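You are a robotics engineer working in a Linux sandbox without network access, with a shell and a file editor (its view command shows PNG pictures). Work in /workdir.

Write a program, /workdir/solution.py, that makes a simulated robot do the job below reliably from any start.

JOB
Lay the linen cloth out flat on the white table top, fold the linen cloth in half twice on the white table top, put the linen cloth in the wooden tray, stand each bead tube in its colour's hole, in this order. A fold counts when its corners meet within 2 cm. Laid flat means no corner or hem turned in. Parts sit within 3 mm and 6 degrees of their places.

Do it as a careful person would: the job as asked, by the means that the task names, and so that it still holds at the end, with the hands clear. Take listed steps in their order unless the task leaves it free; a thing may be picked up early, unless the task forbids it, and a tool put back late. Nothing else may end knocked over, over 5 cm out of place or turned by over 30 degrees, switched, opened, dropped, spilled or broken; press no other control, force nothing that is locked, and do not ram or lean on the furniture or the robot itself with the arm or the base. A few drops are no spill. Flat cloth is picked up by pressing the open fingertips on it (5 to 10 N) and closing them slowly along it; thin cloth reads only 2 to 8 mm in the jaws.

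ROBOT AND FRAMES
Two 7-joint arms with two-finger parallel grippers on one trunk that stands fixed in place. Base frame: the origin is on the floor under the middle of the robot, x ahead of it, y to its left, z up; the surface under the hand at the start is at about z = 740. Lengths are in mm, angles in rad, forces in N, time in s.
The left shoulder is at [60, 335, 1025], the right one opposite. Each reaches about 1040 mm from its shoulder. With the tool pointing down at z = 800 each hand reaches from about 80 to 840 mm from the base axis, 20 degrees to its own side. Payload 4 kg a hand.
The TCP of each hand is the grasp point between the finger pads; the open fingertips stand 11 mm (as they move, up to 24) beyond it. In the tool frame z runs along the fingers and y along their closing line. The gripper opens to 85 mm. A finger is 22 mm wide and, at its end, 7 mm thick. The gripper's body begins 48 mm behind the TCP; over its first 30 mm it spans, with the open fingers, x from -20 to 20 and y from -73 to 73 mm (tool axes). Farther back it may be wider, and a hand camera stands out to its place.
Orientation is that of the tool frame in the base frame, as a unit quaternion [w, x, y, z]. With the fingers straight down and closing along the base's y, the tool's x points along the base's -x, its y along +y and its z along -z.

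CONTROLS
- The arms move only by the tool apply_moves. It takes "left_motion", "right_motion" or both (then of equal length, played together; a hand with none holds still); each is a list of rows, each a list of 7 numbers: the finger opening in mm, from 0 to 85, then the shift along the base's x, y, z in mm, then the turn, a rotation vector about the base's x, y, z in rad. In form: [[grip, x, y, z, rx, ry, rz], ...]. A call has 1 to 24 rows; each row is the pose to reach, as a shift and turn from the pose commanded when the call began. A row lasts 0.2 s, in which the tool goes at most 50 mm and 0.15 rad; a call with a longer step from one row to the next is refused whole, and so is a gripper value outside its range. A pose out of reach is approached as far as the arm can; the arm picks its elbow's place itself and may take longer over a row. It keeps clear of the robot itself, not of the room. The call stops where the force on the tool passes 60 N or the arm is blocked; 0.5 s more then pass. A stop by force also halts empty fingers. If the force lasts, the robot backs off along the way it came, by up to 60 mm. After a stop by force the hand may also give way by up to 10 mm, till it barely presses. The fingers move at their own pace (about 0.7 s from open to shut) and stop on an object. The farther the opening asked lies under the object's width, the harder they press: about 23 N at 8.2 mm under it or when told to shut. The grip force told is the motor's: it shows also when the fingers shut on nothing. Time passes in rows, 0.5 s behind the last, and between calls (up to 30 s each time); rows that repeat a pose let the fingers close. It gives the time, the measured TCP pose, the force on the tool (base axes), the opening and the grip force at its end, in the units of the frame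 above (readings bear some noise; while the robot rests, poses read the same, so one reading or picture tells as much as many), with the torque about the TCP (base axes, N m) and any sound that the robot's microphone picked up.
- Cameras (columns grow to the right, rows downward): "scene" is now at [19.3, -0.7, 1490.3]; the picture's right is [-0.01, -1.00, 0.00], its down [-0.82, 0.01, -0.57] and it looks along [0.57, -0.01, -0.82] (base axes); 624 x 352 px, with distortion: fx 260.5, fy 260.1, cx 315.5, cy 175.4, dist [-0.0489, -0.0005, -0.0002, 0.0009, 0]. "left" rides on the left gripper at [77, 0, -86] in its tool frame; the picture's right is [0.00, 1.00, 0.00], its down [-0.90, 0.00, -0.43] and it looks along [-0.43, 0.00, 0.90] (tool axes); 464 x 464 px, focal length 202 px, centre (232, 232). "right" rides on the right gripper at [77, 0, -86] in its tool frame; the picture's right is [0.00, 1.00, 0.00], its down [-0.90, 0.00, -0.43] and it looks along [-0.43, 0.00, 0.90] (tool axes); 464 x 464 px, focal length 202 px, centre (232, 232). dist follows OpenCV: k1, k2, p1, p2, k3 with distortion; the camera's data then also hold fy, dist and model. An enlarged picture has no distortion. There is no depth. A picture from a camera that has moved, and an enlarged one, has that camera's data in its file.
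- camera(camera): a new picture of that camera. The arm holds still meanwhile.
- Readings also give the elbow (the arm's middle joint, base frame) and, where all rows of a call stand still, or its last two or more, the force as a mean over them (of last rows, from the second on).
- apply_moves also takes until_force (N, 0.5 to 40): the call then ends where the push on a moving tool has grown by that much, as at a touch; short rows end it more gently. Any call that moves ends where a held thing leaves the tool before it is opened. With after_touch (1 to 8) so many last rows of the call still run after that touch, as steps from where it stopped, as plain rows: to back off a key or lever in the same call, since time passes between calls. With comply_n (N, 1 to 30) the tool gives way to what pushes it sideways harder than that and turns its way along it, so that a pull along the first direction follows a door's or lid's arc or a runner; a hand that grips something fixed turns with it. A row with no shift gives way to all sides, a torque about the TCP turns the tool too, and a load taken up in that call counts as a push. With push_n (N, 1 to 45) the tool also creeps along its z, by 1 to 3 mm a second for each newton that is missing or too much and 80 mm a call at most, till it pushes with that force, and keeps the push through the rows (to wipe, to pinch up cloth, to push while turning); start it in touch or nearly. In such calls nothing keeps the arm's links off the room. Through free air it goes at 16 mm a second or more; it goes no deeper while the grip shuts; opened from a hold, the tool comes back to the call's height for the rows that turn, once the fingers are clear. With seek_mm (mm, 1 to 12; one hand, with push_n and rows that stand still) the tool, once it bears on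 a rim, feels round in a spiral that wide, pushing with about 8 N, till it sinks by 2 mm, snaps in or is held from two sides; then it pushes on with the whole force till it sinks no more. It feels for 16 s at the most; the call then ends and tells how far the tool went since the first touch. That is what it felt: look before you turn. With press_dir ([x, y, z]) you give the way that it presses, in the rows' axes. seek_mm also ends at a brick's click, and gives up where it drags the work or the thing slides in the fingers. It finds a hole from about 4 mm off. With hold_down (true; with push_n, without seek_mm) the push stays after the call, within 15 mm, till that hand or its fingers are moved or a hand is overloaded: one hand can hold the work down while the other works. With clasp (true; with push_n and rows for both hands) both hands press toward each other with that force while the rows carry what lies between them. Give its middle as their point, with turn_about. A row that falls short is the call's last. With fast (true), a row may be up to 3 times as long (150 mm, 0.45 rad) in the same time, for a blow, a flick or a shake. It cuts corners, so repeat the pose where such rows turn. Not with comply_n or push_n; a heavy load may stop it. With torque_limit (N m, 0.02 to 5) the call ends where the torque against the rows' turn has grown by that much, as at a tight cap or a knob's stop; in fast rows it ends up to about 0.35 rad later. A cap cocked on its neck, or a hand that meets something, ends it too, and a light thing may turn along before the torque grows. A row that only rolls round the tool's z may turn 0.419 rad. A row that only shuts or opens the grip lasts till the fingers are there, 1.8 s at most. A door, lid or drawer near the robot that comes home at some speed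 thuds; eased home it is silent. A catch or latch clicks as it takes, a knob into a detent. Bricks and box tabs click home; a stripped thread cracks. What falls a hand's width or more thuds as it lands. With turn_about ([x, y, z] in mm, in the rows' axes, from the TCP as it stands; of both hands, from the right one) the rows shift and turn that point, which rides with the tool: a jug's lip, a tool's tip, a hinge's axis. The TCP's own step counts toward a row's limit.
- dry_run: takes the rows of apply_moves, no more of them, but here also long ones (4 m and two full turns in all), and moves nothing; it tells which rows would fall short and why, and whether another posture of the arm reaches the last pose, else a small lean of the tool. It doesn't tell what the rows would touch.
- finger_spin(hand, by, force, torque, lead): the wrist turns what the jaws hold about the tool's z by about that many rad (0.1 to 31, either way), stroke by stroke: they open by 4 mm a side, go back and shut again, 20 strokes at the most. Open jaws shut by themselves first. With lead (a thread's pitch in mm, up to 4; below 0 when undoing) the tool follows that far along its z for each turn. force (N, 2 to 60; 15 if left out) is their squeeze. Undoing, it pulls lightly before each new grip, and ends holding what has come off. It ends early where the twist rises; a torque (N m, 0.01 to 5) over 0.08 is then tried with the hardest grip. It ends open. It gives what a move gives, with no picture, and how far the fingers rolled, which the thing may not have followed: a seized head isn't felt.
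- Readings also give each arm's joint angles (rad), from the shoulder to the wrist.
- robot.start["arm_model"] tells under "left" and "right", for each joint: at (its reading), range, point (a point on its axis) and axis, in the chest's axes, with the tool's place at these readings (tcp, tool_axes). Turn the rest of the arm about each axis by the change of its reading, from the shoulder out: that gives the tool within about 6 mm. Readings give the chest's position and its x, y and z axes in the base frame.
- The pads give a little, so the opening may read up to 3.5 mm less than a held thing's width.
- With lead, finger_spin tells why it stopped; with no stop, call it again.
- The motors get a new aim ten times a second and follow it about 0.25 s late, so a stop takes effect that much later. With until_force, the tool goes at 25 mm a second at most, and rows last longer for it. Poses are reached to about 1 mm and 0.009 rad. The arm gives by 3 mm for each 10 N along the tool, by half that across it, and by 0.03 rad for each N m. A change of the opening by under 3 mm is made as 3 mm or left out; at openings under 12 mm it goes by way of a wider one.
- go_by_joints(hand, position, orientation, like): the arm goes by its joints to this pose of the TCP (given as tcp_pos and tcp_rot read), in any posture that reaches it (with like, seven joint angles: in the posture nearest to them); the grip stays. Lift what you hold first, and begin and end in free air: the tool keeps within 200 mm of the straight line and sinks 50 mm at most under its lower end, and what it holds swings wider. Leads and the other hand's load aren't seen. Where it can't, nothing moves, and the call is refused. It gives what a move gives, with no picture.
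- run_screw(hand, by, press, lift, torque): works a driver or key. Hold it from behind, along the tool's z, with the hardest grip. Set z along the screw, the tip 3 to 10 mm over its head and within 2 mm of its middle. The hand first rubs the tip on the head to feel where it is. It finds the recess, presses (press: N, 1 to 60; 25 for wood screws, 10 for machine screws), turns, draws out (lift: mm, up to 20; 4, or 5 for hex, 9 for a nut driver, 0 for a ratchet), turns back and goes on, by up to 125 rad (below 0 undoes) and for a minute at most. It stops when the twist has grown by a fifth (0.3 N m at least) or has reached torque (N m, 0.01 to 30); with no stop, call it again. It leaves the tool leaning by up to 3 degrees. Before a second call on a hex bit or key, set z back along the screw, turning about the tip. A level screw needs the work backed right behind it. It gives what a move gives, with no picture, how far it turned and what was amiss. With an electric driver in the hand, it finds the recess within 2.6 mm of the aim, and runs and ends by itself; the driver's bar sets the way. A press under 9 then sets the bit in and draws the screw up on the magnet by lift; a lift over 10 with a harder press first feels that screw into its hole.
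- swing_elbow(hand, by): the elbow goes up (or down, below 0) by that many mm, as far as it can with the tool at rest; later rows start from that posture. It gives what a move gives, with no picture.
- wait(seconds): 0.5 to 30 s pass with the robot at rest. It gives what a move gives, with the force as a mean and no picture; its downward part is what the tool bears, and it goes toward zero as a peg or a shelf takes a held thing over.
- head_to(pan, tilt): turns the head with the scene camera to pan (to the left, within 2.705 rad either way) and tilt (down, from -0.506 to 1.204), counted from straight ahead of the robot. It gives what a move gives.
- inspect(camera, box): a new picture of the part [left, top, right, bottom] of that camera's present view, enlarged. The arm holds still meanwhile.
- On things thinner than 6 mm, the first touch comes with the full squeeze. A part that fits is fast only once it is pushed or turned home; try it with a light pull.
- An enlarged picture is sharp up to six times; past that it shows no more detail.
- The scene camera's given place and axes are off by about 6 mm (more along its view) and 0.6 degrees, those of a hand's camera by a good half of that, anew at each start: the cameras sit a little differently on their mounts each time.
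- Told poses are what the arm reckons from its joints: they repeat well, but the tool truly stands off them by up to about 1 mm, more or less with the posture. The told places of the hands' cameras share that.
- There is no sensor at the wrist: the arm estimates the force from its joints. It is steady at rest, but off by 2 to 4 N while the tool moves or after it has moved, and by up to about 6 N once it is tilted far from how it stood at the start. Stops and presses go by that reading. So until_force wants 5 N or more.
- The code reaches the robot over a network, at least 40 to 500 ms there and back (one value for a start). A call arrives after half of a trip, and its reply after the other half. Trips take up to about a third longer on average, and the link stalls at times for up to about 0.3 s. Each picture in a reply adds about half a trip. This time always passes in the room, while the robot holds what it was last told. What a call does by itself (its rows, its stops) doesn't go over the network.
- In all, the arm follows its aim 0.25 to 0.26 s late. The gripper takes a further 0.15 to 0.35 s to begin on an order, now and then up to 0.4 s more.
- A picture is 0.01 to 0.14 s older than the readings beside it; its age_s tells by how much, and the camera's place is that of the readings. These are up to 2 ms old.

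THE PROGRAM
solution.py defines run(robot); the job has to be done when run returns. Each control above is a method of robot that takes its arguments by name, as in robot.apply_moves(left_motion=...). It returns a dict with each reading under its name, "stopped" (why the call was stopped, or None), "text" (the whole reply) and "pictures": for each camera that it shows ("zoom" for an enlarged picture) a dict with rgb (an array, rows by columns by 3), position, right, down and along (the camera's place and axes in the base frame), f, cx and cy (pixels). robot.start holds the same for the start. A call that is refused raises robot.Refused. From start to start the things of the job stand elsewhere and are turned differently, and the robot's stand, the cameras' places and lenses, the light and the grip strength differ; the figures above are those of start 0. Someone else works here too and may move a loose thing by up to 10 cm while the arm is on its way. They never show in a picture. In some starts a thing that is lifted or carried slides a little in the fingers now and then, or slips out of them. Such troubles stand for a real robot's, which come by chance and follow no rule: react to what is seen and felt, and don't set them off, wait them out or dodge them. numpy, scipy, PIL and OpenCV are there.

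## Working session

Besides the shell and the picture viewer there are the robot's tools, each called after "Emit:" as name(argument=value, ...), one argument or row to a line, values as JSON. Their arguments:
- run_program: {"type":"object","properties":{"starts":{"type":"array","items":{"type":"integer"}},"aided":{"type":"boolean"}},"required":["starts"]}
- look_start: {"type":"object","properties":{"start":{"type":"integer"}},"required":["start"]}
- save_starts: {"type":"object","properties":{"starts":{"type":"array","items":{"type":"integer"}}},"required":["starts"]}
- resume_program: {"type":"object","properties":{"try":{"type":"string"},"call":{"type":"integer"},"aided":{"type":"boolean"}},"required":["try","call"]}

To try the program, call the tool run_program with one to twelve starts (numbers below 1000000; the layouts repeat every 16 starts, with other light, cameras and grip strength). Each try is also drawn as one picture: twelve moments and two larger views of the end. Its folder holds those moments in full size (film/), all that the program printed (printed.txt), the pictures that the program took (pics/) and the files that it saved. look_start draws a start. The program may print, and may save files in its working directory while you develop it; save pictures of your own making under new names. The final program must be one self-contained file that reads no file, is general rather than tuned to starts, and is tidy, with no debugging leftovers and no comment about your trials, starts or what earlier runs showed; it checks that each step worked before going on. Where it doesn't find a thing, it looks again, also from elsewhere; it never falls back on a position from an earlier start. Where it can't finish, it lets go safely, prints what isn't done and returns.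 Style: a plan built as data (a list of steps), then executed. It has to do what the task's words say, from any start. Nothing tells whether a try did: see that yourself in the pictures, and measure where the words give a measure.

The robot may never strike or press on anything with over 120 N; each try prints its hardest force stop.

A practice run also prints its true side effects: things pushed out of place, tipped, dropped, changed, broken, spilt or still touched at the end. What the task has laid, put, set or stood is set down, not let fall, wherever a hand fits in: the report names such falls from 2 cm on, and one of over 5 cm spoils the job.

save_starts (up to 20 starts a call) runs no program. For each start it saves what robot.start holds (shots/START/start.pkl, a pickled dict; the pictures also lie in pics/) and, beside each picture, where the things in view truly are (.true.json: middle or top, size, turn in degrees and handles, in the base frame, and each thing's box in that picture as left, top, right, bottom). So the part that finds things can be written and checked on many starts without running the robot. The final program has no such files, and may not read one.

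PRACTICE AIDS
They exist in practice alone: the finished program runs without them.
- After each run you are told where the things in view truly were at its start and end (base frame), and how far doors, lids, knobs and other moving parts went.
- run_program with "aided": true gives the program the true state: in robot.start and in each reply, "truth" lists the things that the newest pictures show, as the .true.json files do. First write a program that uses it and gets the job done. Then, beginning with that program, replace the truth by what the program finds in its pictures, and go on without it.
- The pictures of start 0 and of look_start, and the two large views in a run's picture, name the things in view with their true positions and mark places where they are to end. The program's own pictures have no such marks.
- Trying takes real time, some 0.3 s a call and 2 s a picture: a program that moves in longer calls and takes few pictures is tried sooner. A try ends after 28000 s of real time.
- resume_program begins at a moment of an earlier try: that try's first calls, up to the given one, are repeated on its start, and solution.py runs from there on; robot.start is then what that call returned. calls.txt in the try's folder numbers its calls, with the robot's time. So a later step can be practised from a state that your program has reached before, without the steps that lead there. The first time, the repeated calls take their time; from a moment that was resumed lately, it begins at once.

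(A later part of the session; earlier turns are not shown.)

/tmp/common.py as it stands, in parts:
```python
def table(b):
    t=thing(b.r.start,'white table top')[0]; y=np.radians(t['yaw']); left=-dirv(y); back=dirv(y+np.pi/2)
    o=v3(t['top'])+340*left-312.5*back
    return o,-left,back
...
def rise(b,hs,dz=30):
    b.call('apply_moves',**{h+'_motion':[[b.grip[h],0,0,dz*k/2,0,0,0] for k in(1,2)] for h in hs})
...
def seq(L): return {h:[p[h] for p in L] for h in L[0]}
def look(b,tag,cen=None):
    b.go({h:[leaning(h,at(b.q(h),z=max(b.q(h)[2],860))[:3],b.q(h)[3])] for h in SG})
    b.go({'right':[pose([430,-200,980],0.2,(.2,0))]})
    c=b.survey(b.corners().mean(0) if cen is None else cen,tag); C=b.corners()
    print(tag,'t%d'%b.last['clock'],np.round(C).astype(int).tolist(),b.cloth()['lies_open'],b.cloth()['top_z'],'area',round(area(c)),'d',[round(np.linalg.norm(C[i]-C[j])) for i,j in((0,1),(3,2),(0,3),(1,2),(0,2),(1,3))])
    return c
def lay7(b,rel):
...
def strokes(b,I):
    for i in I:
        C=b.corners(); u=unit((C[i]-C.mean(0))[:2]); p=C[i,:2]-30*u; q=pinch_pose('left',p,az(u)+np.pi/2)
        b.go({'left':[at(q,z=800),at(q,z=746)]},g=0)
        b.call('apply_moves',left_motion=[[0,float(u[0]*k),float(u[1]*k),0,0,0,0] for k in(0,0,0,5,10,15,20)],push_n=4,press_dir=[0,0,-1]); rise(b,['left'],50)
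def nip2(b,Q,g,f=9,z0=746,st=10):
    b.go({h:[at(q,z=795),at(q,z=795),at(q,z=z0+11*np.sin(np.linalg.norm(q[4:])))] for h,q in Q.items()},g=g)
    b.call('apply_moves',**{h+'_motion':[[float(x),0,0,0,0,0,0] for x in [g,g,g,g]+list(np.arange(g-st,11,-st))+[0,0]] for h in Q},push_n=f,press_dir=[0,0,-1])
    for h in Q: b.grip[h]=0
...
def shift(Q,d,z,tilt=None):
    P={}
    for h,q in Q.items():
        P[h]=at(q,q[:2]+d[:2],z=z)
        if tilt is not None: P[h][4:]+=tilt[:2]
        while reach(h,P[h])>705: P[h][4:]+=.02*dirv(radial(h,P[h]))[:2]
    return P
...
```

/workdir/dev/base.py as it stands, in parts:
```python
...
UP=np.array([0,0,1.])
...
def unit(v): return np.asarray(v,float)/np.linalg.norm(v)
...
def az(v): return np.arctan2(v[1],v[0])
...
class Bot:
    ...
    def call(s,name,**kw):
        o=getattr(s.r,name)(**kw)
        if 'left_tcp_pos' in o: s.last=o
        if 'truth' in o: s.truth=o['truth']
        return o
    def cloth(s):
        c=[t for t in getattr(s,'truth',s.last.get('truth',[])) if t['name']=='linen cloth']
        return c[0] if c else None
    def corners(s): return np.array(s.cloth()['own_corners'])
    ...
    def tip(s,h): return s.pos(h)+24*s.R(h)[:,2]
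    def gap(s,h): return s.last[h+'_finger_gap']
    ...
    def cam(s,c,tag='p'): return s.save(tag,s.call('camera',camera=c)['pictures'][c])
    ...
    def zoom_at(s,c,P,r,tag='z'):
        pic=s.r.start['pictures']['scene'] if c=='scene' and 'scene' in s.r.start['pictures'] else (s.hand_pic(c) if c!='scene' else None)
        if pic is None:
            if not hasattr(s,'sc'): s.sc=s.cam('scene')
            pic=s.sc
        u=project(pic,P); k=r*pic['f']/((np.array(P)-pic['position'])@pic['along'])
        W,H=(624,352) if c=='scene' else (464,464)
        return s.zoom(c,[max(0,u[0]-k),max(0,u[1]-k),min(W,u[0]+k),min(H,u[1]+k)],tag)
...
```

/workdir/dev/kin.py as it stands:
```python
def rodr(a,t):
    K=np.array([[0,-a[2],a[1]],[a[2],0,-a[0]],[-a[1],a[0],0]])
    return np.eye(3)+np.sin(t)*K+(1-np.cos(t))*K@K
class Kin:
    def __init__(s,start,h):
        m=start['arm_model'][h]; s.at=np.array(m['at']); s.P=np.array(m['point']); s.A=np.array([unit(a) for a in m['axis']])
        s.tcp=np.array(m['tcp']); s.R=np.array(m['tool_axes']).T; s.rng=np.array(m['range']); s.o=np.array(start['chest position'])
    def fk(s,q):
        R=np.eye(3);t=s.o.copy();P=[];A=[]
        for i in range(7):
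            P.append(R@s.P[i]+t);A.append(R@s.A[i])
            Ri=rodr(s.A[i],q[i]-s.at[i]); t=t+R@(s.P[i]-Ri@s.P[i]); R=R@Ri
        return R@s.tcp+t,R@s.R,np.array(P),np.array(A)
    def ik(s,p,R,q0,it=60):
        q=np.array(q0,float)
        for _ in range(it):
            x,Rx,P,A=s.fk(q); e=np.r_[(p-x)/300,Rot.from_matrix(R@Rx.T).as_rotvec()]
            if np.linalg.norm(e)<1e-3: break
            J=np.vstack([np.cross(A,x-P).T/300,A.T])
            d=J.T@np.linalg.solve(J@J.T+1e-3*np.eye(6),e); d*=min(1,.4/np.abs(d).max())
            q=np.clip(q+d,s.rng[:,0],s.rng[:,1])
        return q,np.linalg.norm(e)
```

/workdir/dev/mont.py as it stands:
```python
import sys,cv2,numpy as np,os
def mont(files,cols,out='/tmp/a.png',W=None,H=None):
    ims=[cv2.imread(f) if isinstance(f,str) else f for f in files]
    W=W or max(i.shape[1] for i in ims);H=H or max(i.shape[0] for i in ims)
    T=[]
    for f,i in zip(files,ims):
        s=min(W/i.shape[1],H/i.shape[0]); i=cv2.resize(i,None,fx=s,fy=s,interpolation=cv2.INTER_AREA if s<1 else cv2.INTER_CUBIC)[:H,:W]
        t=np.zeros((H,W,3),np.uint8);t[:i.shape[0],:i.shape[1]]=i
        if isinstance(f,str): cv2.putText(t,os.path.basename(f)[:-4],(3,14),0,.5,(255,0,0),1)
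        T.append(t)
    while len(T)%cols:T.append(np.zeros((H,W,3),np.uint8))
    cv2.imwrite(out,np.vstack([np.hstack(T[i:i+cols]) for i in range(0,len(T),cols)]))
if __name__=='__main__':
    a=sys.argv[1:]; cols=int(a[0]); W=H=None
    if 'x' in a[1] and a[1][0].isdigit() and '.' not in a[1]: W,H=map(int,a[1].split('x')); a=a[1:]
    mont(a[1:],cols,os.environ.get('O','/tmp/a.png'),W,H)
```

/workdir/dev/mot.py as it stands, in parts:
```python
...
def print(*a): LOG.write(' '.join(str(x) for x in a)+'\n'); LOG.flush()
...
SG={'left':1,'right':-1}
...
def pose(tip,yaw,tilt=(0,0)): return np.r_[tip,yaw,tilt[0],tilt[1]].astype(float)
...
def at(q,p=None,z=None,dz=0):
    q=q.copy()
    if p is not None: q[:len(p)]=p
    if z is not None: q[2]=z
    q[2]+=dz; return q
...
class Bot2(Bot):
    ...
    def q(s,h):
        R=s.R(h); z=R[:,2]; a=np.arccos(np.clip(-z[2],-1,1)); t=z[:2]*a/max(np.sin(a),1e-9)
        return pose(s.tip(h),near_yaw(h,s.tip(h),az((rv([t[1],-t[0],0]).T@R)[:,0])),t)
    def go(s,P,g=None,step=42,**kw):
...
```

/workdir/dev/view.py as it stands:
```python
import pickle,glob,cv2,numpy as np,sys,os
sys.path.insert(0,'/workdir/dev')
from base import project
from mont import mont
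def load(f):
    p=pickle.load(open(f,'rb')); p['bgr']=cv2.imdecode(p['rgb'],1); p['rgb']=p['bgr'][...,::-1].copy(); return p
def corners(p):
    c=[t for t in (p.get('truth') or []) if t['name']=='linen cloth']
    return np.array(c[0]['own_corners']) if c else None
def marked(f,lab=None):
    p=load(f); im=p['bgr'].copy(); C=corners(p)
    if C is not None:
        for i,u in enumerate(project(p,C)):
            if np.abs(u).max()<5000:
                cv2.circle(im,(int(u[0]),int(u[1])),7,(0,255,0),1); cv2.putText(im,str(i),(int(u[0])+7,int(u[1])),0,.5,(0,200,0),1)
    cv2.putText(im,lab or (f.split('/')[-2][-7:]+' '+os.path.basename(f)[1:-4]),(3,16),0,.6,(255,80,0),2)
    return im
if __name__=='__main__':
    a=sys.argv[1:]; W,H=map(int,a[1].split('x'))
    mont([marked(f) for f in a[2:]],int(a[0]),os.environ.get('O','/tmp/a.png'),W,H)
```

View /tmp/a.png

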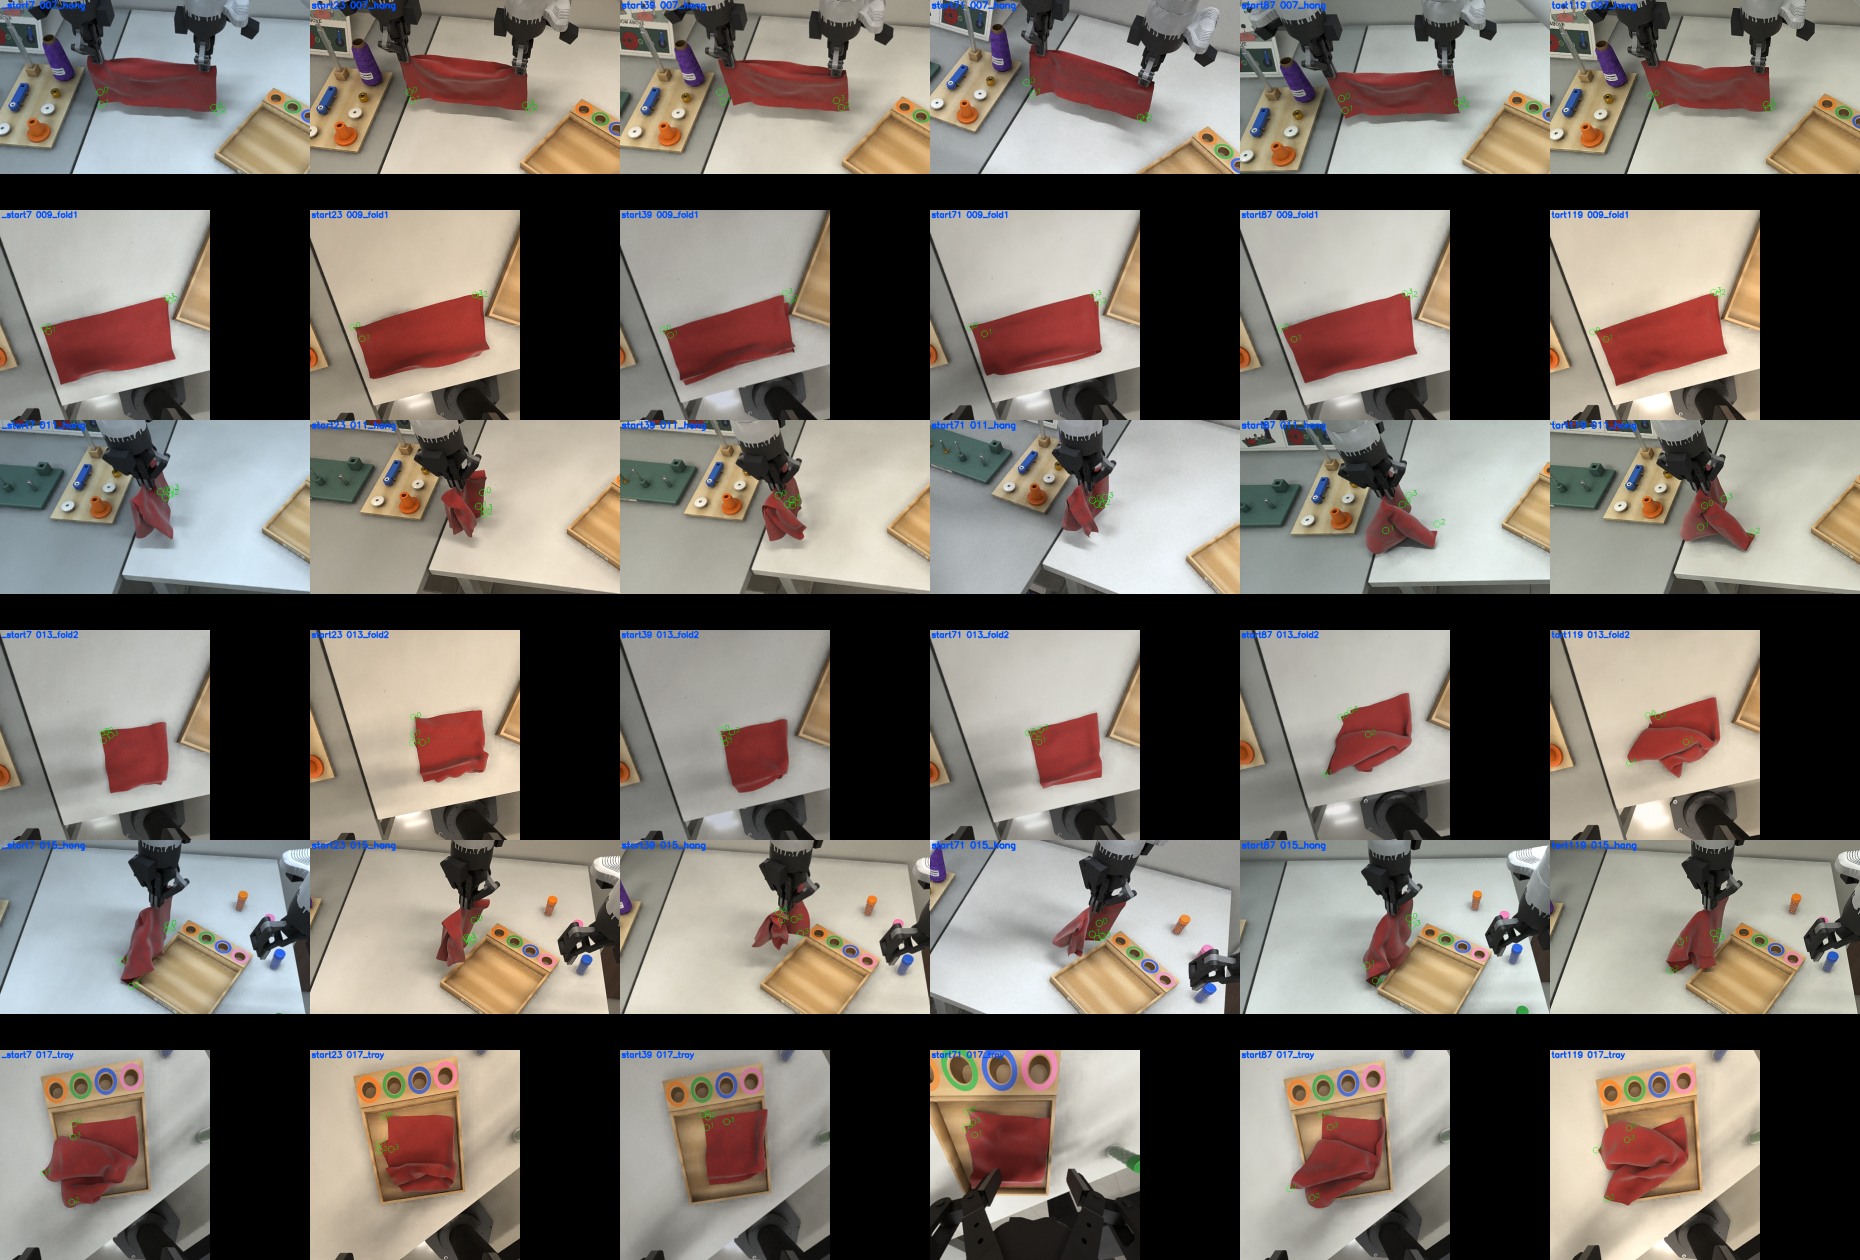

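```bash
cd /workdir && cat >> /tmp/common.py <<'EOF'
PATHS={'steep':lambda H:[(0,H+25),(23,H-5),(85,H*.6),(152,H*.25),(190,14)],
 'shallow':lambda H:[(0,H+12),(70,H-12),(115,H-40),(170,H-85),(215,14)],
 'long':lambda H:[(0,H+12),(40,H-10),(100,H*.55),(160,H*.25),(260,14)],
 'vshallow':lambda H:[(0,H+8),(110,H-14),(170,H-40),(230,H-85),(270,14)]}
def offs(b,u,pairs):
    C=b.corners(); w=np.array([-u[1],u[0],0]); return [[int(round((C[i]-C[j])@a)) for a in(u,w,UP)] for i,j in pairs]
def lay(b,Q,u,end,name,H,step=22):
    P=PATHS[name](H); d=end-np.mean([q[:3] for q in Q.values()],0)-P[-1][0]*u
    b.go(seq([shift({h:b.q(h) for h in Q},0*u,740+H+25),shift(Q,d,740+H+25)]),step=35); b.call('wait',seconds=.5); hz=b.corners()[:,2]-740
    b.go(seq([shift(Q,d+s*u,740+z) for s,z in P]),step=step); return hz
def letgo(b,hs,u,z,sweep=40):
    Q={h:b.q(h) for h in hs}; b.go({h:[Q[h]]*3 for h in hs},g=30)
    b.go(seq([shift(Q,sweep*u,z),shift(Q,(sweep+10)*u,z+60)]),step=15)
EOF
cat > /tmp/exp.py <<'EOF'
def run(robot):
    b=Bot2(robot); rng=np.random.default_rng(int(robot.start['pictures']['scene']['rgb'].astype(int).sum())+2)
    g=float(rng.choice([34,44])); ins=rng.choice([14,24,40]); print(g,ins)
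    lay7(b,'low'); b.go({'right':[pose([430,-200,980],0.2,(.2,0))]}); b.cam('left'); strokes(b,(0,3)); look(b,'flat'); o,rt,bk=table(b)
    C=b.corners(); C[:,2]=740
    if b.cloth()['lies_open']<.9: return
    ml,mr=(C[0]+C[1])/2,(C[2]+C[3])/2; w=unit(mr-ml); u=np.array([w[1],-w[0],0]); mid=(ml+mr)/2
    Q={'left':pose(ml+ins*w,az(-w)),'right':pose(mr-ins*w,az(-w))}
    b.go({h:[at(Q[h],z=880)] for h in SG},g=g); nip2(b,Q,g); rise(b,SG); b.cam('scene')
    H=137-g/2+2; names=list(rng.permutation(list(PATHS)*2))+['shallow']
    for k,name in enumerate(names):
        sg=1 if k%2==0 else -1; end=mid+u*(120 if sg>0 else -80)
        hz=lay(b,Q,sg*u,end,name,H); print('L1',name,sg,[b.gap(h) for h in SG],np.round(hz),offs(b,sg*u,((0,1),(3,2))))
    letgo(b,SG,u,754,25); c=look(b,'fold1'); h='left'
    for k in range(9):
        C=b.corners(); C[:,2]=740; ml,mr=(C[0]+C[1])/2,(C[2]+C[3])/2; w=unit(mr-ml); u=np.array([w[1],-w[0],0])
        g2=float(rng.choice([44,60,80])); f=float(rng.choice([6,10,18])); st=rng.choice([5,10,20])
        if k==8: g2,f,st=70.,10.,10
        p=(ml+mr)/2+62*u; Q={h:pose(p,az(-u))}; b.go({h:[at(Q[h],z=820)]},g=g2); nip2(b,Q,g2,f,748,st)
        D=(b.corners()-C)@w*[1,1,-1,-1]; gp=b.gap(h)
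        if k==8: print('P',gp,np.round(D)); break
        b.call('apply_moves',left_motion=[[float(x),0,0,0,0,0,0] for x in [0]+list(np.arange(14,g2,12))+[g2+6 if g2<79 else 85]*2],push_n=8,press_dir=[0,0,-1]); b.grip[h]=min(85.,g2+6); rise(b,[h],40)
        print('P',g2,f,st,'|',gp,np.round(D),'|',np.round((b.corners()-C)@w*[1,1,-1,-1]),b.cloth()['top_z'])
    rise(b,[h]); Q={h:pose(p,az(-u)+np.pi/2)}; H=137-35
    for k,name in enumerate(list(rng.permutation(list(PATHS)))+['shallow']):
        sg=1 if k%2==0 else -1; end=mid+u*(110 if sg>0 else -80)
        hz=lay(b,Q,sg*u,end,name,H); print('L2',name,sg,b.gap(h),np.round(hz),offs(b,sg*u,((0,1),(0,2),(0,3))))
    letgo(b,[h],u,757,45); look(b,'fold2')
EOF
cat dev/base.py dev/kin.py dev/vis.py dev/mot.py /tmp/common.py /tmp/exp.py > solution.py
```

```text
(no output)
```

Emit:
run_program(
  starts=[7,23,39,71,119],
  aided=true,
)

```text
start 7: the program ran to its end; ended at 386 s after 135 calls; force stops 0; side effects: none; picture: runs/011_start7/film.png
truly, at the start (base frame, mm): linen cloth middle [562.0, 198.0, 757.0], its own corners [[555.0, 320.0, 741.0], [534.0, 204.0, 743.0], [505.0, 167.0, 741.0], [665.0, 238.0, 741.0]], 31% lying open; white table top top [672.0, 23.0, 740.0], turned -90.0 degrees; wooden tray top [522.0, -59.0, 745.0], turned -122.0 degrees; wooden tray middle [543.0, -72.0, 754.0], turned -122.0 degrees; bead tube middle [769.0, -193.0, 768.0], turned 133.0 degrees; bead tube middle [413.0, -243.0, 768.0], turned -49.0 degrees; bead tube middle [583.0, -264.0, 768.0], turned 102.0 degrees; bead tube middle [692.0, -252.0, 768.0], turned 149.0 degrees; cone holder middle [513.0, 468.0, 774.0], turned -90.0 degrees; tension disc middle [577.0, 468.0, 762.0],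 turned -90.0 degrees; violet cord cone middle [693.0, 468.0, 813.0], turned -90.0 degrees; tension weight middle [629.0, 468.0, 759.0], turned -90.0 degrees
truly, at the end (base frame, mm): linen cloth middle [514.0, 201.0, 749.0], its own corners [[503.0, 329.0, 741.0], [554.0, 222.0, 741.0], [626.0, 105.0, 745.0], [541.0, 297.0, 750.0]], 37% lying open; white table top top [672.0, 23.0, 740.0], turned -90.0 degrees; wooden tray top [522.0, -59.0, 745.0], turned -122.0 degrees; wooden tray middle [543.0, -72.0, 754.0], turned -122.0 degrees; bead tube middle [769.0, -193.0, 768.0], turned 133.0 degrees; bead tube middle [413.0, -243.0, 768.0], turned -49.0 degrees; bead tube middle [583.0, -264.0, 768.0], turned 102.0 degrees; bead tube middle [692.0, -252.0, 768.0], turned 149.0 degrees; cone holder middle [513.0, 468.0, 774.0], turned -90.0 degrees; tension disc middle [577.0, 468.0, 762.0], turned -90.0 degrees; tension weight middle [629.0, 468.0, 759.0], turned -90.0 degrees; violet cord cone middle [693.0, 468.0, 813.0], turned -90.0 degrees; tension disc middle [511.0, 548.0, 762.0], turned -90.0 degrees; spooler parts board middle [605.0, 508.0, 757.0], turned -90.0 degrees; guide arm middle [604.0, 548.0, 765.0], turned -90.0 degrees; guide mast middle [695.0, 548.0, 835.0], turned -90.0 degrees

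start 23: the program ran to its end; ended at 378 s after 135 calls; force stops 0; side effects: none; picture: runs/011_start23/film.png
truly, at the start (base frame, mm): linen cloth middle [562.0, 198.0, 757.0], its own corners [[555.0, 320.0, 741.0], [534.0, 204.0, 743.0], [505.0, 167.0, 741.0], [665.0, 238.0, 741.0]], 31% lying open; white table top top [672.0, 23.0, 740.0], turned -90.0 degrees; wooden tray top [522.0, -59.0, 745.0], turned -122.0 degrees; wooden tray middle [543.0, -72.0, 754.0], turned -122.0 degrees; bead tube middle [769.0, -193.0, 768.0], turned 133.0 degrees; bead tube middle [413.0, -243.0, 768.0], turned -49.0 degrees; bead tube middle [583.0, -264.0, 768.0], turned 102.0 degrees; bead tube middle [692.0, -252.0, 768.0], turned 149.0 degrees
truly, at the end (base frame, mm): linen cloth middle [494.0, 205.0, 745.0], its own corners [[549.0, 291.0, 742.0], [550.0, 266.0, 753.0], [544.0, 272.0, 752.0], [535.0, 279.0, 753.0]], 27% lying open; white table top top [672.0, 23.0, 740.0], turned -90.0 degrees; wooden tray top [522.0, -59.0, 745.0], turned -122.0 degrees; wooden tray middle [543.0, -72.0, 754.0], turned -122.0 degrees; bead tube middle [769.0, -193.0, 768.0], turned 133.0 degrees; bead tube middle [413.0, -243.0, 768.0], turned -49.0 degrees; bead tube middle [583.0, -264.0, 768.0], turned 102.0 degrees; bead tube middle [692.0, -252.0, 768.0], turned 149.0 degrees; cone holder middle [513.0, 468.0, 774.0], turned -90.0 degrees; tension disc middle [577.0, 468.0, 762.0], turned -90.0 degrees; tension weight middle [629.0, 468.0, 759.0], turned -90.0 degrees; violet cord cone middle [693.0, 468.0, 813.0], turned -90.0 degrees; tension disc middle [511.0, 548.0, 762.0], turned -90.0 degrees; spooler parts board middle [605.0, 508.0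, 757.0], turned -90.0 degrees; guide arm middle [604.0, 548.0, 765.0], turned -90.0 degrees

start 39: the program ran to its end; ended at 353 s after 135 calls; force stops 0; side effects: none; picture: runs/011_start39/film.png
truly, at the start (base frame, mm): linen cloth middle [562.0, 198.0, 757.0], its own corners [[555.0, 320.0, 741.0], [534.0, 204.0, 743.0], [505.0, 167.0, 741.0], [665.0, 238.0, 741.0]], 31% lying open; white table top top [672.0, 23.0, 740.0], turned -90.0 degrees; wooden tray top [522.0, -59.0, 745.0], turned -122.0 degrees; wooden tray middle [543.0, -72.0, 754.0], turned -122.0 degrees; bead tube middle [769.0, -193.0, 768.0], turned 133.0 degrees; bead tube middle [413.0, -243.0, 768.0], turned -49.0 degrees; bead tube middle [583.0, -264.0, 768.0], turned 102.0 degrees; bead tube middle [692.0, -252.0, 768.0], turned 149.0 degrees; cone holder middle [513.0, 468.0, 774.0], turned -90.0 degrees; tension disc middle [577.0, 468.0, 762.0], turned -90.0 degrees; violet cord cone middle [693.0, 468.0, 813.0], turned -90.0 degrees; tension weight middle [629.0, 468.0, 759.0], turned -90.0 degrees
truly, at the end (base frame, mm): linen cloth middle [498.0, 194.0, 743.0], its own corners [[550.0, 267.0, 742.0], [565.0, 256.0, 742.0], [560.0, 268.0, 746.0], [548.0, 269.0, 746.0]], 27% lying open; white table top top [672.0, 23.0, 740.0], turned -90.0 degrees; wooden tray top [522.0, -59.0, 745.0], turned -122.0 degrees; wooden tray middle [543.0, -72.0, 754.0], turned -122.0 degrees; bead tube middle [769.0, -193.0, 768.0], turned 133.0 degrees; bead tube middle [413.0, -243.0, 768.0], turned -49.0 degrees; bead tube middle [583.0, -264.0, 768.0], turned 102.0 degrees; bead tube middle [692.0, -252.0, 768.0], turned 149.0 degrees; cone holder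 middle [513.0, 468.0, 774.0], turned -90.0 degrees; tension disc middle [577.0, 468.0, 762.0], turned -90.0 degrees; tension weight middle [629.0, 468.0, 759.0], turned -90.0 degrees; violet cord cone middle [693.0, 468.0, 813.0], turned -90.0 degrees; tension disc middle [511.0, 548.0, 762.0], turned -90.0 degrees; spooler parts board middle [605.0, 508.0, 757.0], turned -90.0 degrees; guide arm middle [604.0, 548.0, 765.0], turned -90.0 degrees; guide mast middle [695.0, 548.0, 835.0], turned -90.0 degrees

start 71: the program ran to its end; ended at 379 s after 135 calls; force stops 0; side effects: none; picture: runs/011_start71/film.png
truly, at the start (base frame, mm): linen cloth middle [562.0, 198.0, 757.0], its own corners [[555.0, 320.0, 741.0], [534.0, 204.0, 743.0], [505.0, 167.0, 741.0], [665.0, 238.0, 741.0]], 31% lying open; white table top top [672.0, 23.0, 740.0], turned -90.0 degrees; wooden tray top [522.0, -59.0, 745.0], turned -122.0 degrees; wooden tray middle [543.0, -72.0, 754.0], turned -122.0 degrees; bead tube middle [769.0, -193.0, 768.0], turned 133.0 degrees; bead tube middle [413.0, -243.0, 768.0], turned -49.0 degrees; bead tube middle [583.0, -264.0, 768.0], turned 102.0 degrees; bead tube middle [692.0, -252.0, 768.0], turned 149.0 degrees
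truly, at the end (base frame, mm): linen cloth middle [497.0, 215.0, 743.0], its own corners [[553.0, 288.0, 741.0], [556.0, 283.0, 743.0], [560.0, 285.0, 744.0], [560.0, 281.0, 745.0]], 25% lying open; white table top top [672.0, 23.0, 740.0], turned -90.0 degrees; wooden tray top [522.0, -59.0, 745.0], turned -122.0 degrees; wooden tray middle [543.0, -72.0, 754.0], turned -122.0 degrees; bead tube middle [769.0, -193.0, 768.0], turned 133.0 degrees; bead tube middle [413.0, -243.0, 768.0], turned -49.0 degrees; bead tube middle [583.0, -264.0, 768.0], turned 102.0 degrees; bead tube middle [692.0, -252.0, 768.0], turned 149.0 degrees; cone holder middle [513.0, 468.0, 774.0], turned -90.0 degrees; tension disc middle [577.0, 468.0, 762.0], turned -90.0 degrees; tension weight middle [629.0, 468.0, 759.0], turned -90.0 degrees; violet cord cone middle [693.0, 468.0, 813.0], turned -90.0 degrees; tension disc middle [511.0, 548.0, 762.0], turned -90.0 degrees; spooler parts board middle [605.0, 508.0, 757.0], turned -90.0 degrees; guide arm middle [604.0, 548.0, 765.0], turned -90.0 degrees; guide mast middle [695.0, 548.0, 835.0], turned -90.0 degrees

start 119: the program ran to its end; ended at 371 s after 135 calls; force stops 0; side effects: none; picture: runs/011_start119/film.png
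truly, at the start (base frame, mm): linen cloth middle [562.0, 198.0, 757.0], its own corners [[555.0, 320.0, 741.0], [534.0, 204.0, 743.0], [505.0, 167.0, 741.0], [665.0, 238.0, 741.0]], 31% lying open; white table top top [672.0, 23.0, 740.0], turned -90.0 degrees; wooden tray top [522.0, -59.0, 745.0], turned -122.0 degrees; wooden tray middle [543.0, -72.0, 754.0], turned -122.0 degrees; bead tube middle [769.0, -193.0, 768.0], turned 133.0 degrees; bead tube middle [413.0, -243.0, 768.0], turned -49.0 degrees; bead tube middle [583.0, -264.0, 768.0], turned 102.0 degrees; bead tube middle [692.0, -252.0, 768.0], turned 149.0 degrees
truly, at the end (base frame, mm): linen cloth middle [495.0, 206.0, 746.0], its own corners [[513.0, 309.0, 744.0], [554.0, 250.0, 751.0], [519.0, 290.0, 749.0], [520.0, 290.0, 749.0]], 27% lying open; white table top top [672.0, 23.0, 740.0], turned -90.0 degrees; wooden tray top [522.0, -59.0, 745.0], turned -122.0 degrees; wooden tray middle [543.0, -72.0, 754.0], turned -122.0 degrees; bead tube middle [769.0, -193.0, 768.0], turned 133.0 degrees; bead tube middle [413.0, -243.0, 768.0], turned -49.0 degrees; bead tube middle [583.0, -264.0, 768.0], turned 102.0 degrees; bead tube middle [692.0, -252.0, 768.0], turned 149.0 degrees; cone holder middle [513.0, 468.0, 774.0], turned -90.0 degrees; tension disc middle [577.0, 468.0, 762.0], turned -90.0 degrees; tension disc middle [511.0, 548.0, 762.0], turned -90.0 degrees; tension weight middle [629.0, 468.0, 759.0], turned -90.0 degrees; violet cord cone middle [693.0, 468.0, 813.0], turned -90.0 degrees; spooler parts board middle [605.0, 508.0, 757.0], turned -90.0 degrees; guide arm middle [604.0, 548.0, 765.0], turned -90.0 degrees
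```

```bash
cd /workdir; S="7 23 39 71 119"; for s in $S; do echo == $s; grep -v '^over\|^taut\|^laid\|^lift\|^down' runs/011_start$s/log.txt | sed 's/, /,/g; s/\. / /g; s/\.\]/]/g' | cut -c1-130; done; python3 dev/view.py 5 330x330 $(for k in fold1 fold2; do for s in $S; do ls runs/011_start$s/d*$k.pkl; done; done )
```

```text
== 7
34.0 24
flat t90 [[691,353,741],[419,344,745],[419,72,741],[687,82,741]] 0.95 749.0 area 72979 d [272,268,271,272,391,375]
L1 shallow 1 [1.9,1.9] [25 34 22 28] [[-42,-16,1],[-11,3,1]]
L1 steep -1 [1.9,1.9] [25 47 25 25] [[-2,16,-10],[8,3,0]]
L1 steep 1 [1.9,1.9] [25 46 22 25] [[-42,-15,1],[-11,3,1]]
L1 vshallow -1 [1.9,1.9] [25 48 26 24] [[-26,15,-10],[4,-3,0]]
L1 shallow 1 [1.9,1.9] [24 50 22 26] [[-42,-15,1],[-9,6,1]]
L1 long -1 [1.9,1.9] [26 48 26 25] [[-11,17,-9],[8,0,0]]
L1 long 1 [1.9,1.9] [24 49 21 29] [[-43,-12,1],[-6,8,1]]
L1 vshallow -1 [1.9,1.9] [23 47 24 24] [[-28,15,-10],[5,-3,0]]
L1 shallow 1 [1.9,1.9] [26 52 22 26] [[-42,-13,1],[-8,6,1]]
fold1 t186 [[557,357,741],[514,344,740],[547,86,742],[555,80,743]] 0.53 758.0 area 39578 d [45,10,277,260,271,267]
P 44.0 18.0 20 | 2.9 [19 15 17 19] | [-3 -8  9  7] 757.0
P 44.0 6.0 20 | 0.0 [-2 -2  2  3] | [ 4  3 -5 -5] 758.0
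P 60.0 10.0 20 | 2.4 [14 15 16 17] | [-10 -12  13  12] 758.0
P 80.0 10.0 5 | 6.5 [30 28 30 30] | [-2 -2  6  4] 757.0
P 60.0 10.0 10 | 2.9 [26 16 16 21] | [ 4 -7 -0  4] 756.0
P 80.0 18.0 20 | 2.9 [35 19 31 32] | [13 -2  5  6] 764.0
P 80.0 6.0 10 | 2.9 [13  8 12 14] | [ -8   2  -4 -12] 757.0
P 80.0 10.0 20 | 3.1 [22  8 16 16] | [ 3  0 -0 -5] 758.0
P 7.7 [19  4 16 17]
L2 long 1 1.9 [20  0  4  1] [[24,-85,1],[109,-168,-4],[56,-41,-2]]
L2 vshallow -1 1.9 [25  1  5  1] [[114,135,1],[-6,177,1],[55,42,1]]
L2 steep 1 1.9 [32  1  5  1] [[37,-116,0],[127,-214,-4],[50,-29,-2]]
L2 shallow -1 1.9 [29  1  6  1] [[80,127,0],[-32,204,-4],[39,47,0]]
L2 shallow 1 1.9 [34  1  5 11] [[49,-108,0],[118,-226,-3],[36,-34,-9]]
fold2 t385 [[503,329,741],[554,222,741],[626,105,745],[541,297,750]] 0.37 773.0 area 27779 d [119,210,50,137,256,77]
== 23
44.0 40
flat t84 [[710,350,741],[442,337,745],[439,67,741],[713,76,743]] 0.95 748.0 area 76390 d [268,274,274,270,392,376]
L1 vshallow 1 [1.9,1.7] [32 27 14 20] [[-28,-42,1],[-12,-2,1]]
L1 vshallow -1 [1.9,1.7] [31 33 17 18] [[-3,38,-8],[10,4,0]]
L1 steep 1 [1.9,1.7] [33 33 14 18] [[-24,-50,1],[-11,-2,2]]
L1 steep -1 [1.9,1.7] [31 33 17 16] [[-2,37,-10],[13,6,0]]
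L1 long 1 [1.9,1.7] [33 33 13 19] [[-23,-50,2],[-9,-1,2]]
L1 long -1 [1.9,1.7] [33 35 17 16] [[5,47,-10],[11,6,0]]
L1 shallow 1 [1.9,1.7] [34 34 14 17] [[-21,-51,2],[-14,-5,0]]
L1 shallow -1 [1.9,1.7] [33 35 17 16] [[-1,46,-9],[11,4,0]]
L1 shallow 1 [1.9,1.7] [33 34 14 18] [[-22,-50,2],[-14,-4,0]]
fold1 t181 [[568,357,742],[541,309,740],[564,79,744],[578,83,744]] 0.49 764.0 area 38887 d [55,15,274,231,278,229]
P 80.0 6.0 10 | 8.4 [22 22 13 19] | [-3 -2 -0  6] 765.0
P 44.0 10.0 5 | 1.7 [14 13 15 14] | [-0 -0 -0 -1] 764.0
P 80.0 6.0 10 | 2.9 [24 23 18 25] | [-5 -6  6  9] 765.0
P 80.0 18.0 5 | 2.4 [39 37 16 19] | [ 7  8 -8 -6] 769.0
P 44.0 6.0 20 | 4.1 [22 14  8 13] | [3 1 2 3] 769.0
P 60.0 10.0 10 | 2.9 [25 24 32 34] | [-4 -5 10  8] 768.0
P 80.0 18.0 5 | 5.3 [36 35 30 28] | [ 1  2  2 -0] 768.0
P 60.0 10.0 10 | 8.4 [23 23 21 20] | [ 1 -1 -2 -2] 769.0
P 2.9 [31 32 29 29]
L2 shallow 1 2.9 [15 27 28 39] [[-2,-23,-10],[-8,-15,-10],[-17,-7,-8]]
L2 steep -1 2.9 [15 26 28 39] [[-23,29,1],[-27,17,0],[-44,6,0]]
L2 long 1 2.9 [16 27 28 39] [[0,-24,-10],[-6,-18,-11],[-14,-10,-9]]
L2 vshallow -1 2.9 [15 24 28 38] [[-19,31,1],[-21,22,0],[-40,11,0]]
L2 shallow 1 2.9 [14 28 28 38] [[0,-25,-11],[-6,-19,-10],[-15,-12,-11]]
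fold2 t377 [[549,291,742],[550,266,753],[544,272,752],[535,279,753]] 0.27 770.0 area 21340 d [27,11,21,9,22,20]
== 39
44.0 24
flat t89 [[703,348,741],[433,335,745],[430,66,741],[705,73,741]] 0.97 749.0 area 72572 d [270,275,275,269,392,378]
L1 vshallow 1 [2.2,2.2] [19 18 19 24] [[-5,-10,0],[-3,-6,-1]]
L1 vshallow -1 [2.2,2.2] [20 19 17 19] [[6,10,-3],[7,5,0]]
L1 steep 1 [2.2,2.2] [20 18 17 20] [[-3,-12,0],[-3,-6,0]]
L1 long -1 [2.2,2.2] [20 20 18 19] [[9,13,-2],[9,5,0]]
L1 shallow 1 [2.2,2.2] [17 16 18 22] [[-4,-10,0],[-2,-6,0]]
L1 long -1 [2.2,2.2] [18 18 18 19] [[7,12,-3],[8,5,0]]
L1 shallow 1 [2.2,2.2] [19 18 19 22] [[-3,-11,0],[-2,-6,0]]
L1 steep -1 [2.2,2.2] [18 17 17 18] [[11,12,-4],[11,6,0]]
L1 shallow 1 [2.2,2.2] [20 19 18 21] [[-4,-10,0],[-2,-6,-1]]
fold1 t184 [[568,348,741],[564,338,741],[568,65,745],[570,71,744]] 0.5 754.0 area 37825 d [11,6,277,273,283,267]
P 44.0 18.0 10 | 7.9 [17 16 16 16] | [-2 -4  4  4] 750.0
P 80.0 10.0 10 | 3.2 [30 28 33 37] | [ 1 -1  3  7] 752.0
P 44.0 10.0 5 | 10.1 [15 15 12 14] | [ 0  0 -2 -1] 750.0
P 80.0 6.0 10 | 2.5 [28 21 13 16] | [ 2 -4  2 -2] 749.0
P 80.0 18.0 20 | 4.3 [42 36 31 32] | [11  6  5  6] 757.0
P 44.0 10.0 5 | 2.5 [20 17 13 18] | [-5 -7  0  1] 756.0
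P 44.0 18.0 20 | 10.4 [17 16 14 13] | [-1 -3  1 -0] 754.0
P 60.0 10.0 20 | 3.2 [32 30 27 27] | [4 5 3 2] 758.0
P 10.4 [30 31 28 28]
L2 steep 1 10.1 [19 10 17 29] [[16,-11,0],[11,2,-5],[-1,3,-4]]
L2 long -1 10.1 [18 10 17 29] [[6,7,2],[-3,4,2],[-20,-1,2]]
L2 shallow 1 10.1 [18  9 16 28] [[14,-11,0],[9,2,-4],[-3,2,-4]]
L2 vshallow -1 10.1 [17  9 15 28] [[4,6,1],[-4,0,1],[-22,-4,1]]
L2 shallow 1 10.1 [18  9 15 28] [[15,-11,0],[9,1,-4],[-2,2,-4]]
fold2 t352 [[550,267,742],[565,256,742],[560,268,746],[548,269,746]] 0.27 754.0 area 19881 d [19,12,5,14,11,22]
== 71
44.0 14
flat t84 [[713,353,743],[442,343,745],[438,73,741],[711,80,741]] 0.97 749.0 area 73143 d [271,273,273,270,392,376]
L1 shallow 1 [2.1,2.1] [18 21 17 17] [[-10,-8,1],[-5,-6,-1]]
L1 vshallow -1 [2.1,2.1] [17 19 18 18] [[2,11,-4],[4,6,0]]
L1 steep 1 [2.1,2.1] [18 20 17 17] [[-10,-5,1],[-2,-6,0]]
L1 long -1 [2.1,2.1] [17 21 18 18] [[4,12,-4],[3,7,0]]
L1 vshallow 1 [2.1,2.1] [18 23 15 19] [[-9,-6,0],[-2,-5,0]]
L1 shallow -1 [2.1,2.1] [16 21 17 17] [[3,10,-5],[5,7,0]]
L1 steep 1 [2.1,2.1] [17 21 17 16] [[-65,-10,0],[-26,-6,0]]
L1 long -1 [2.1,2.1] [17 27 26 19] [[0,10,-10],[-5,6,-11]]
L1 shallow 1 [2.1,2.1] [17 25 23 17] [[-9,-5,1],[-3,-6,0]]
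fold1 t179 [[575,357,742],[565,352,741],[574,75,741],[577,81,741]] 0.5 754.0 area 38324 d [11,7,276,277,282,271]
P 60.0 6.0 5 | 2.7 [30 27 19 19] | [ 2 -1  2  3] 753.0
P 60.0 10.0 10 | 3.1 [25 25 20 19] | [-0 -0 -1 -2] 753.0
P 60.0 6.0 20 | 2.7 [28 27 23 23] | [2 2 3 2] 753.0
P 80.0 10.0 20 | 3.1 [39 38 37 36] | [ 9  8  1 -0] 761.0
P 80.0 6.0 5 | 3.6 [36 35 33 32] | [ 5  4 -1 -1] 761.0
P 80.0 6.0 10 | 2.7 [32 33 31 30] | [-4 -3 -4 -5] 755.0
P 80.0 6.0 10 | 3.1 [27 26 24 24] | [-3 -3 -5 -5] 753.0
P 60.0 18.0 20 | 3.6 [30 29 24 24] | [6 5 2 2] 754.0
P 3.1 [45 43 37 37]
L2 vshallow 1 3.1 [35 30 29 32] [[7,-9,-1],[11,-3,-1],[10,-4,-2]]
L2 shallow -1 3.1 [34 31 29 33] [[-2,4,3],[-6,3,3],[-12,3,3]]
L2 steep 1 3.1 [33 30 29 33] [[6,-7,-2],[9,-2,-3],[11,-5,-5]]
L2 long -1 3.1 [33 32 30 33] [[-3,1,2],[-6,2,2],[-13,1,2]]
L2 shallow 1 3.1 [32 32 29 33] [[3,-5,-1],[6,-3,-3],[7,-7,-4]]
fold2 t378 [[553,288,741],[556,283,743],[560,285,744],[560,281,745]] 0.25 766.0 area 18374 d [6,4,11,5,8,5]
== 119
44.0 14
flat t87 [[700,354,744],[433,345,745],[428,73,741],[703,79,741]] 0.96 747.0 area 70874 d [267,275,275,272,391,379]
L1 vshallow 1 [2.2,2.2] [23 46 17 23] [[-57,-20,4],[-6,7,1]]
L1 long -1 [2.2,2.2] [24 52 17 18] [[-17,12,-18],[10,0,0]]
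L1 steep 1 [2.2,2.2] [21 56 16 19] [[-55,-16,4],[-9,6,1]]
L1 shallow -1 [2.2,2.2] [24 58 17 17] [[-35,18,-12],[9,-3,0]]
L1 steep 1 [2.2,2.2] [21 62 16 19] [[-57,-15,3],[-9,8,0]]
L1 shallow -1 [2.2,2.2] [22 59 17 18] [[-37,18,-12],[8,-4,0]]
L1 long 1 [2.2,2.2] [21 62 19 23] [[-57,-15,3],[-7,11,0]]
L1 vshallow -1 [2.2,2.2] [24 59 17 17] [[-39,18,-12],[7,-5,0]]
L1 shallow 1 [2.2,2.2] [21 62 17 21] [[-56,-15,3],[-8,8,1]]
fold1 t181 [[564,357,744],[509,343,740],[560,87,741],[568,79,742]] 0.52 764.0 area 38165 d [57,11,278,261,270,271]
P 80.0 18.0 20 | 4.3 [32 31 28 31] | [5 0 4 7] 762.0
P 80.0 10.0 20 | 3.2 [27 24 29 31] | [-1 -5  5  7] 764.0
P 80.0 18.0 10 | 3.6 [36 34 37 38] | [12  9 12 13] 765.0
P 44.0 6.0 20 | 2.9 [13 11  4 10] | [-10  -9 -16 -11] 765.0
P 44.0 6.0 20 | 2.2 [15 12  6 17] | [-5  2  1  5] 765.0
P 80.0 6.0 20 | 2.5 [39 34 25 28] | [ 9  6 -5 -5] 764.0
P 60.0 18.0 10 | 2.9 [29 27 41 40] | [-2 -1  9  5] 762.0
P 44.0 6.0 20 | 2.2 [ 6  4  4 14] | [ -2   2 -11  -7] 762.0
P 2.9 [28 26 38 41]
L2 steep 1 2.9 [17 17 38 38] [[23,-51,-6],[2,-16,-5],[4,-16,-6]]
L2 vshallow -1 2.9 [31 14 39 37] [[19,57,5],[-9,17,4],[-15,17,4]]
L2 shallow 1 2.9 [31 12 40 35] [[27,-61,-7],[0,-18,-6],[8,-23,-4]]
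L2 long -1 2.9 [29 12 41 36] [[21,63,5],[-10,18,4],[-14,21,4]]
L2 shallow 1 2.9 [29 11 40 35] [[30,-65,-7],[3,-20,-4],[10,-26,-3]]
fold2 t370 [[513,309,744],[554,250,751],[519,290,749],[520,290,749]] 0.27 774.0 area 19390 d [72,1,21,53,21,53]
```

View /tmp/a.png

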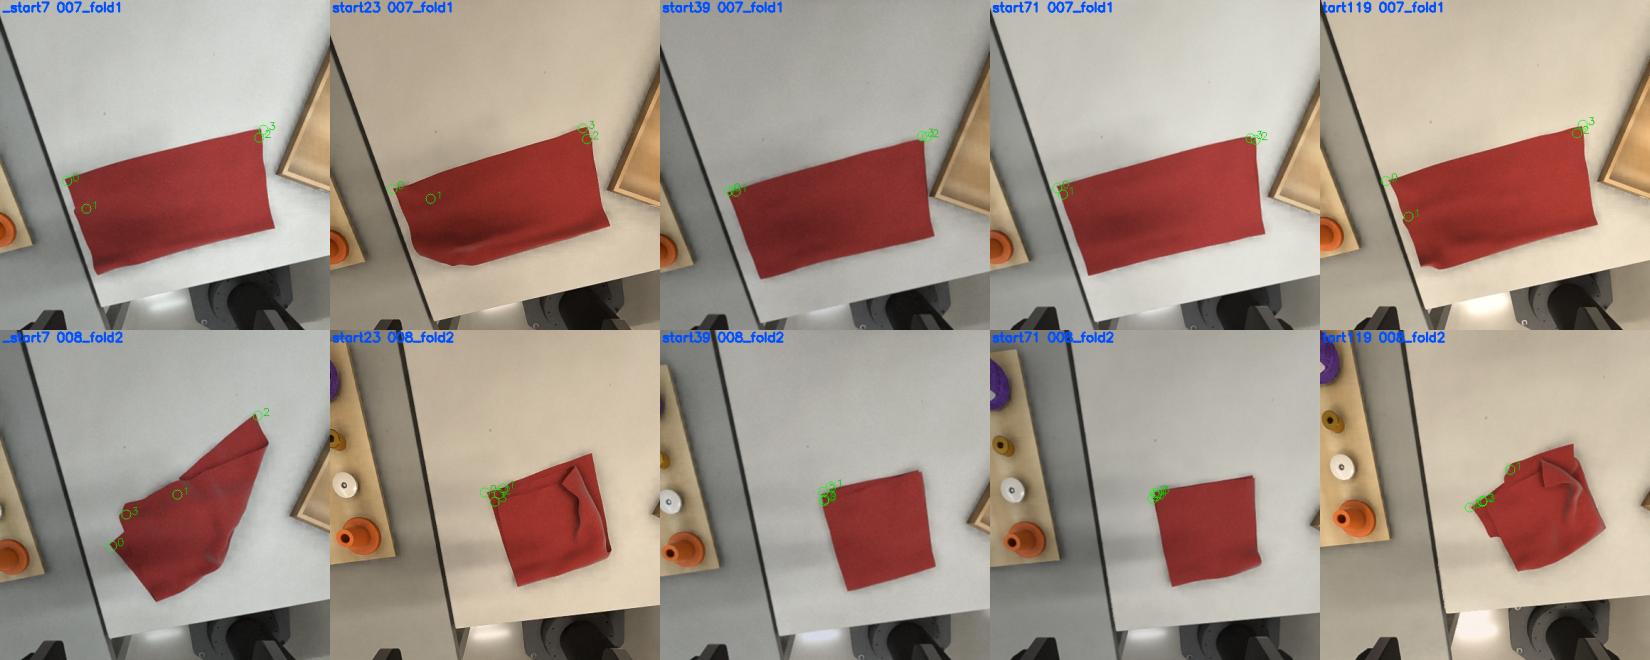

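```bash
cd /workdir && sed -n 36,50p runs/011_start119/calls.txt | cut -c1-140
```

```text
36 103.8 s apply_moves
37 104.0 s camera
38 106.7 s apply_moves
39 108.0 s wait
40 112.1 s apply_moves
41 114.2 s apply_moves
42 115.4 s wait
43 120.3 s apply_moves
44 122.2 s apply_moves
45 123.5 s wait
46 126.8 s apply_moves
47 129.3 s apply_moves
48 130.6 s wait
49 134.5 s apply_moves
50 136.4 s apply_moves
```

```bash
cd /workdir && sed -n 28,36p runs/011_start119/calls.txt | cut -c1-140
cat > /tmp/exp.py <<'EOF'
def run(robot):
    b=Bot2(robot); b.truth=robot.start['truth']; b.grip={'left':44.,'right':44.}
    def pics(tag):
        b.cam('left',tag); b.zoom_at('scene',b.tip('left')*[1,1,.5]+[0,-30,370],110,tag); print(tag,b.gap('left'),np.round(b.corners()).astype(int).tolist())
    b.cam('scene'); pics('start'); g=44.
    b.call('apply_moves',**{h+'_motion':[[float(x),0,0,0,0,0,0] for x in [g,g,g,g]+list(np.arange(g-10,11,-10))+[0,0]] for h in SG},push_n=9,press_dir=[0,0,-1]); b.grip={h:0. for h in SG}
    pics('nip'); rise(b,SG); pics('r30')
    for z in (805,835,860,900):
        b.go({h:[at(b.q(h),z=z)] for h in SG},step=20); pics('z%d'%z)
EOF
cat dev/base.py dev/kin.py dev/vis.py dev/mot.py /tmp/common.py /tmp/exp.py > solution.py
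```

```text
28 82.3 s apply_moves
29 83.6 s apply_moves
30 84.8 s apply_moves
31 87.3 s apply_moves
32 87.6 s inspect
33 91.5 s apply_moves
34 93.6 s apply_moves
35 102.2 s apply_moves
36 103.8 s apply_moves
```

Emit:
resume_program(
  try="011_start119",
  call=34,
  aided=true,
)

```text
start 119: the program ran to its end; ended at 115 s after 22 calls; force stops 0; side effects: kit cloth is still touched; picture: runs/012_start119/film.png
truly, at the start (base frame, mm): linen cloth middle [562.0, 198.0, 757.0], its own corners [[555.0, 320.0, 741.0], [534.0, 204.0, 743.0], [505.0, 167.0, 741.0], [665.0, 238.0, 741.0]], 31% lying open; white table top top [672.0, 23.0, 740.0], turned -90.0 degrees; wooden tray top [522.0, -59.0, 745.0], turned -122.0 degrees; wooden tray middle [543.0, -72.0, 754.0], turned -122.0 degrees; bead tube middle [769.0, -193.0, 768.0], turned 133.0 degrees; bead tube middle [413.0, -243.0, 768.0], turned -49.0 degrees; bead tube middle [583.0, -264.0, 768.0], turned 102.0 degrees; bead tube middle [692.0, -252.0, 768.0], turned 149.0 degrees
truly, at the end (base frame, mm): linen cloth middle [563.0, 217.0, 844.0], its own corners [[562.0, 359.0, 781.0], [526.0, 340.0, 806.0], [560.0, 82.0, 776.0], [570.0, 83.0, 775.0]], 12% lying open; white table top top [672.0, 23.0, 740.0], turned -90.0 degrees; wooden tray top [522.0, -59.0, 745.0], turned -122.0 degrees; wooden tray middle [543.0, -72.0, 754.0], turned -122.0 degrees; bead tube middle [769.0, -193.0, 768.0], turned 133.0 degrees; bead tube middle [413.0, -243.0, 768.0], turned -49.0 degrees; bead tube middle [583.0, -264.0, 768.0], turned 102.0 degrees; bead tube middle [692.0, -252.0, 768.0], turned 149.0 degrees; tension disc middle [577.0, 468.0, 762.0], turned -90.0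 degrees; cone holder middle [513.0, 468.0, 774.0], turned -90.0 degrees; violet cord cone middle [693.0, 468.0, 813.0], turned -90.0 degrees; tension weight middle [629.0, 468.0, 759.0], turned -90.0 degrees; spooler parts board middle [605.0, 508.0, 757.0], turned -90.0 degrees; guide mast middle [695.0, 548.0, 835.0], turned -90.0 degrees; guide arm middle [604.0, 548.0, 765.0], turned -90.0 degrees; tension disc middle [511.0, 548.0, 762.0], turned -90.0 degrees
```

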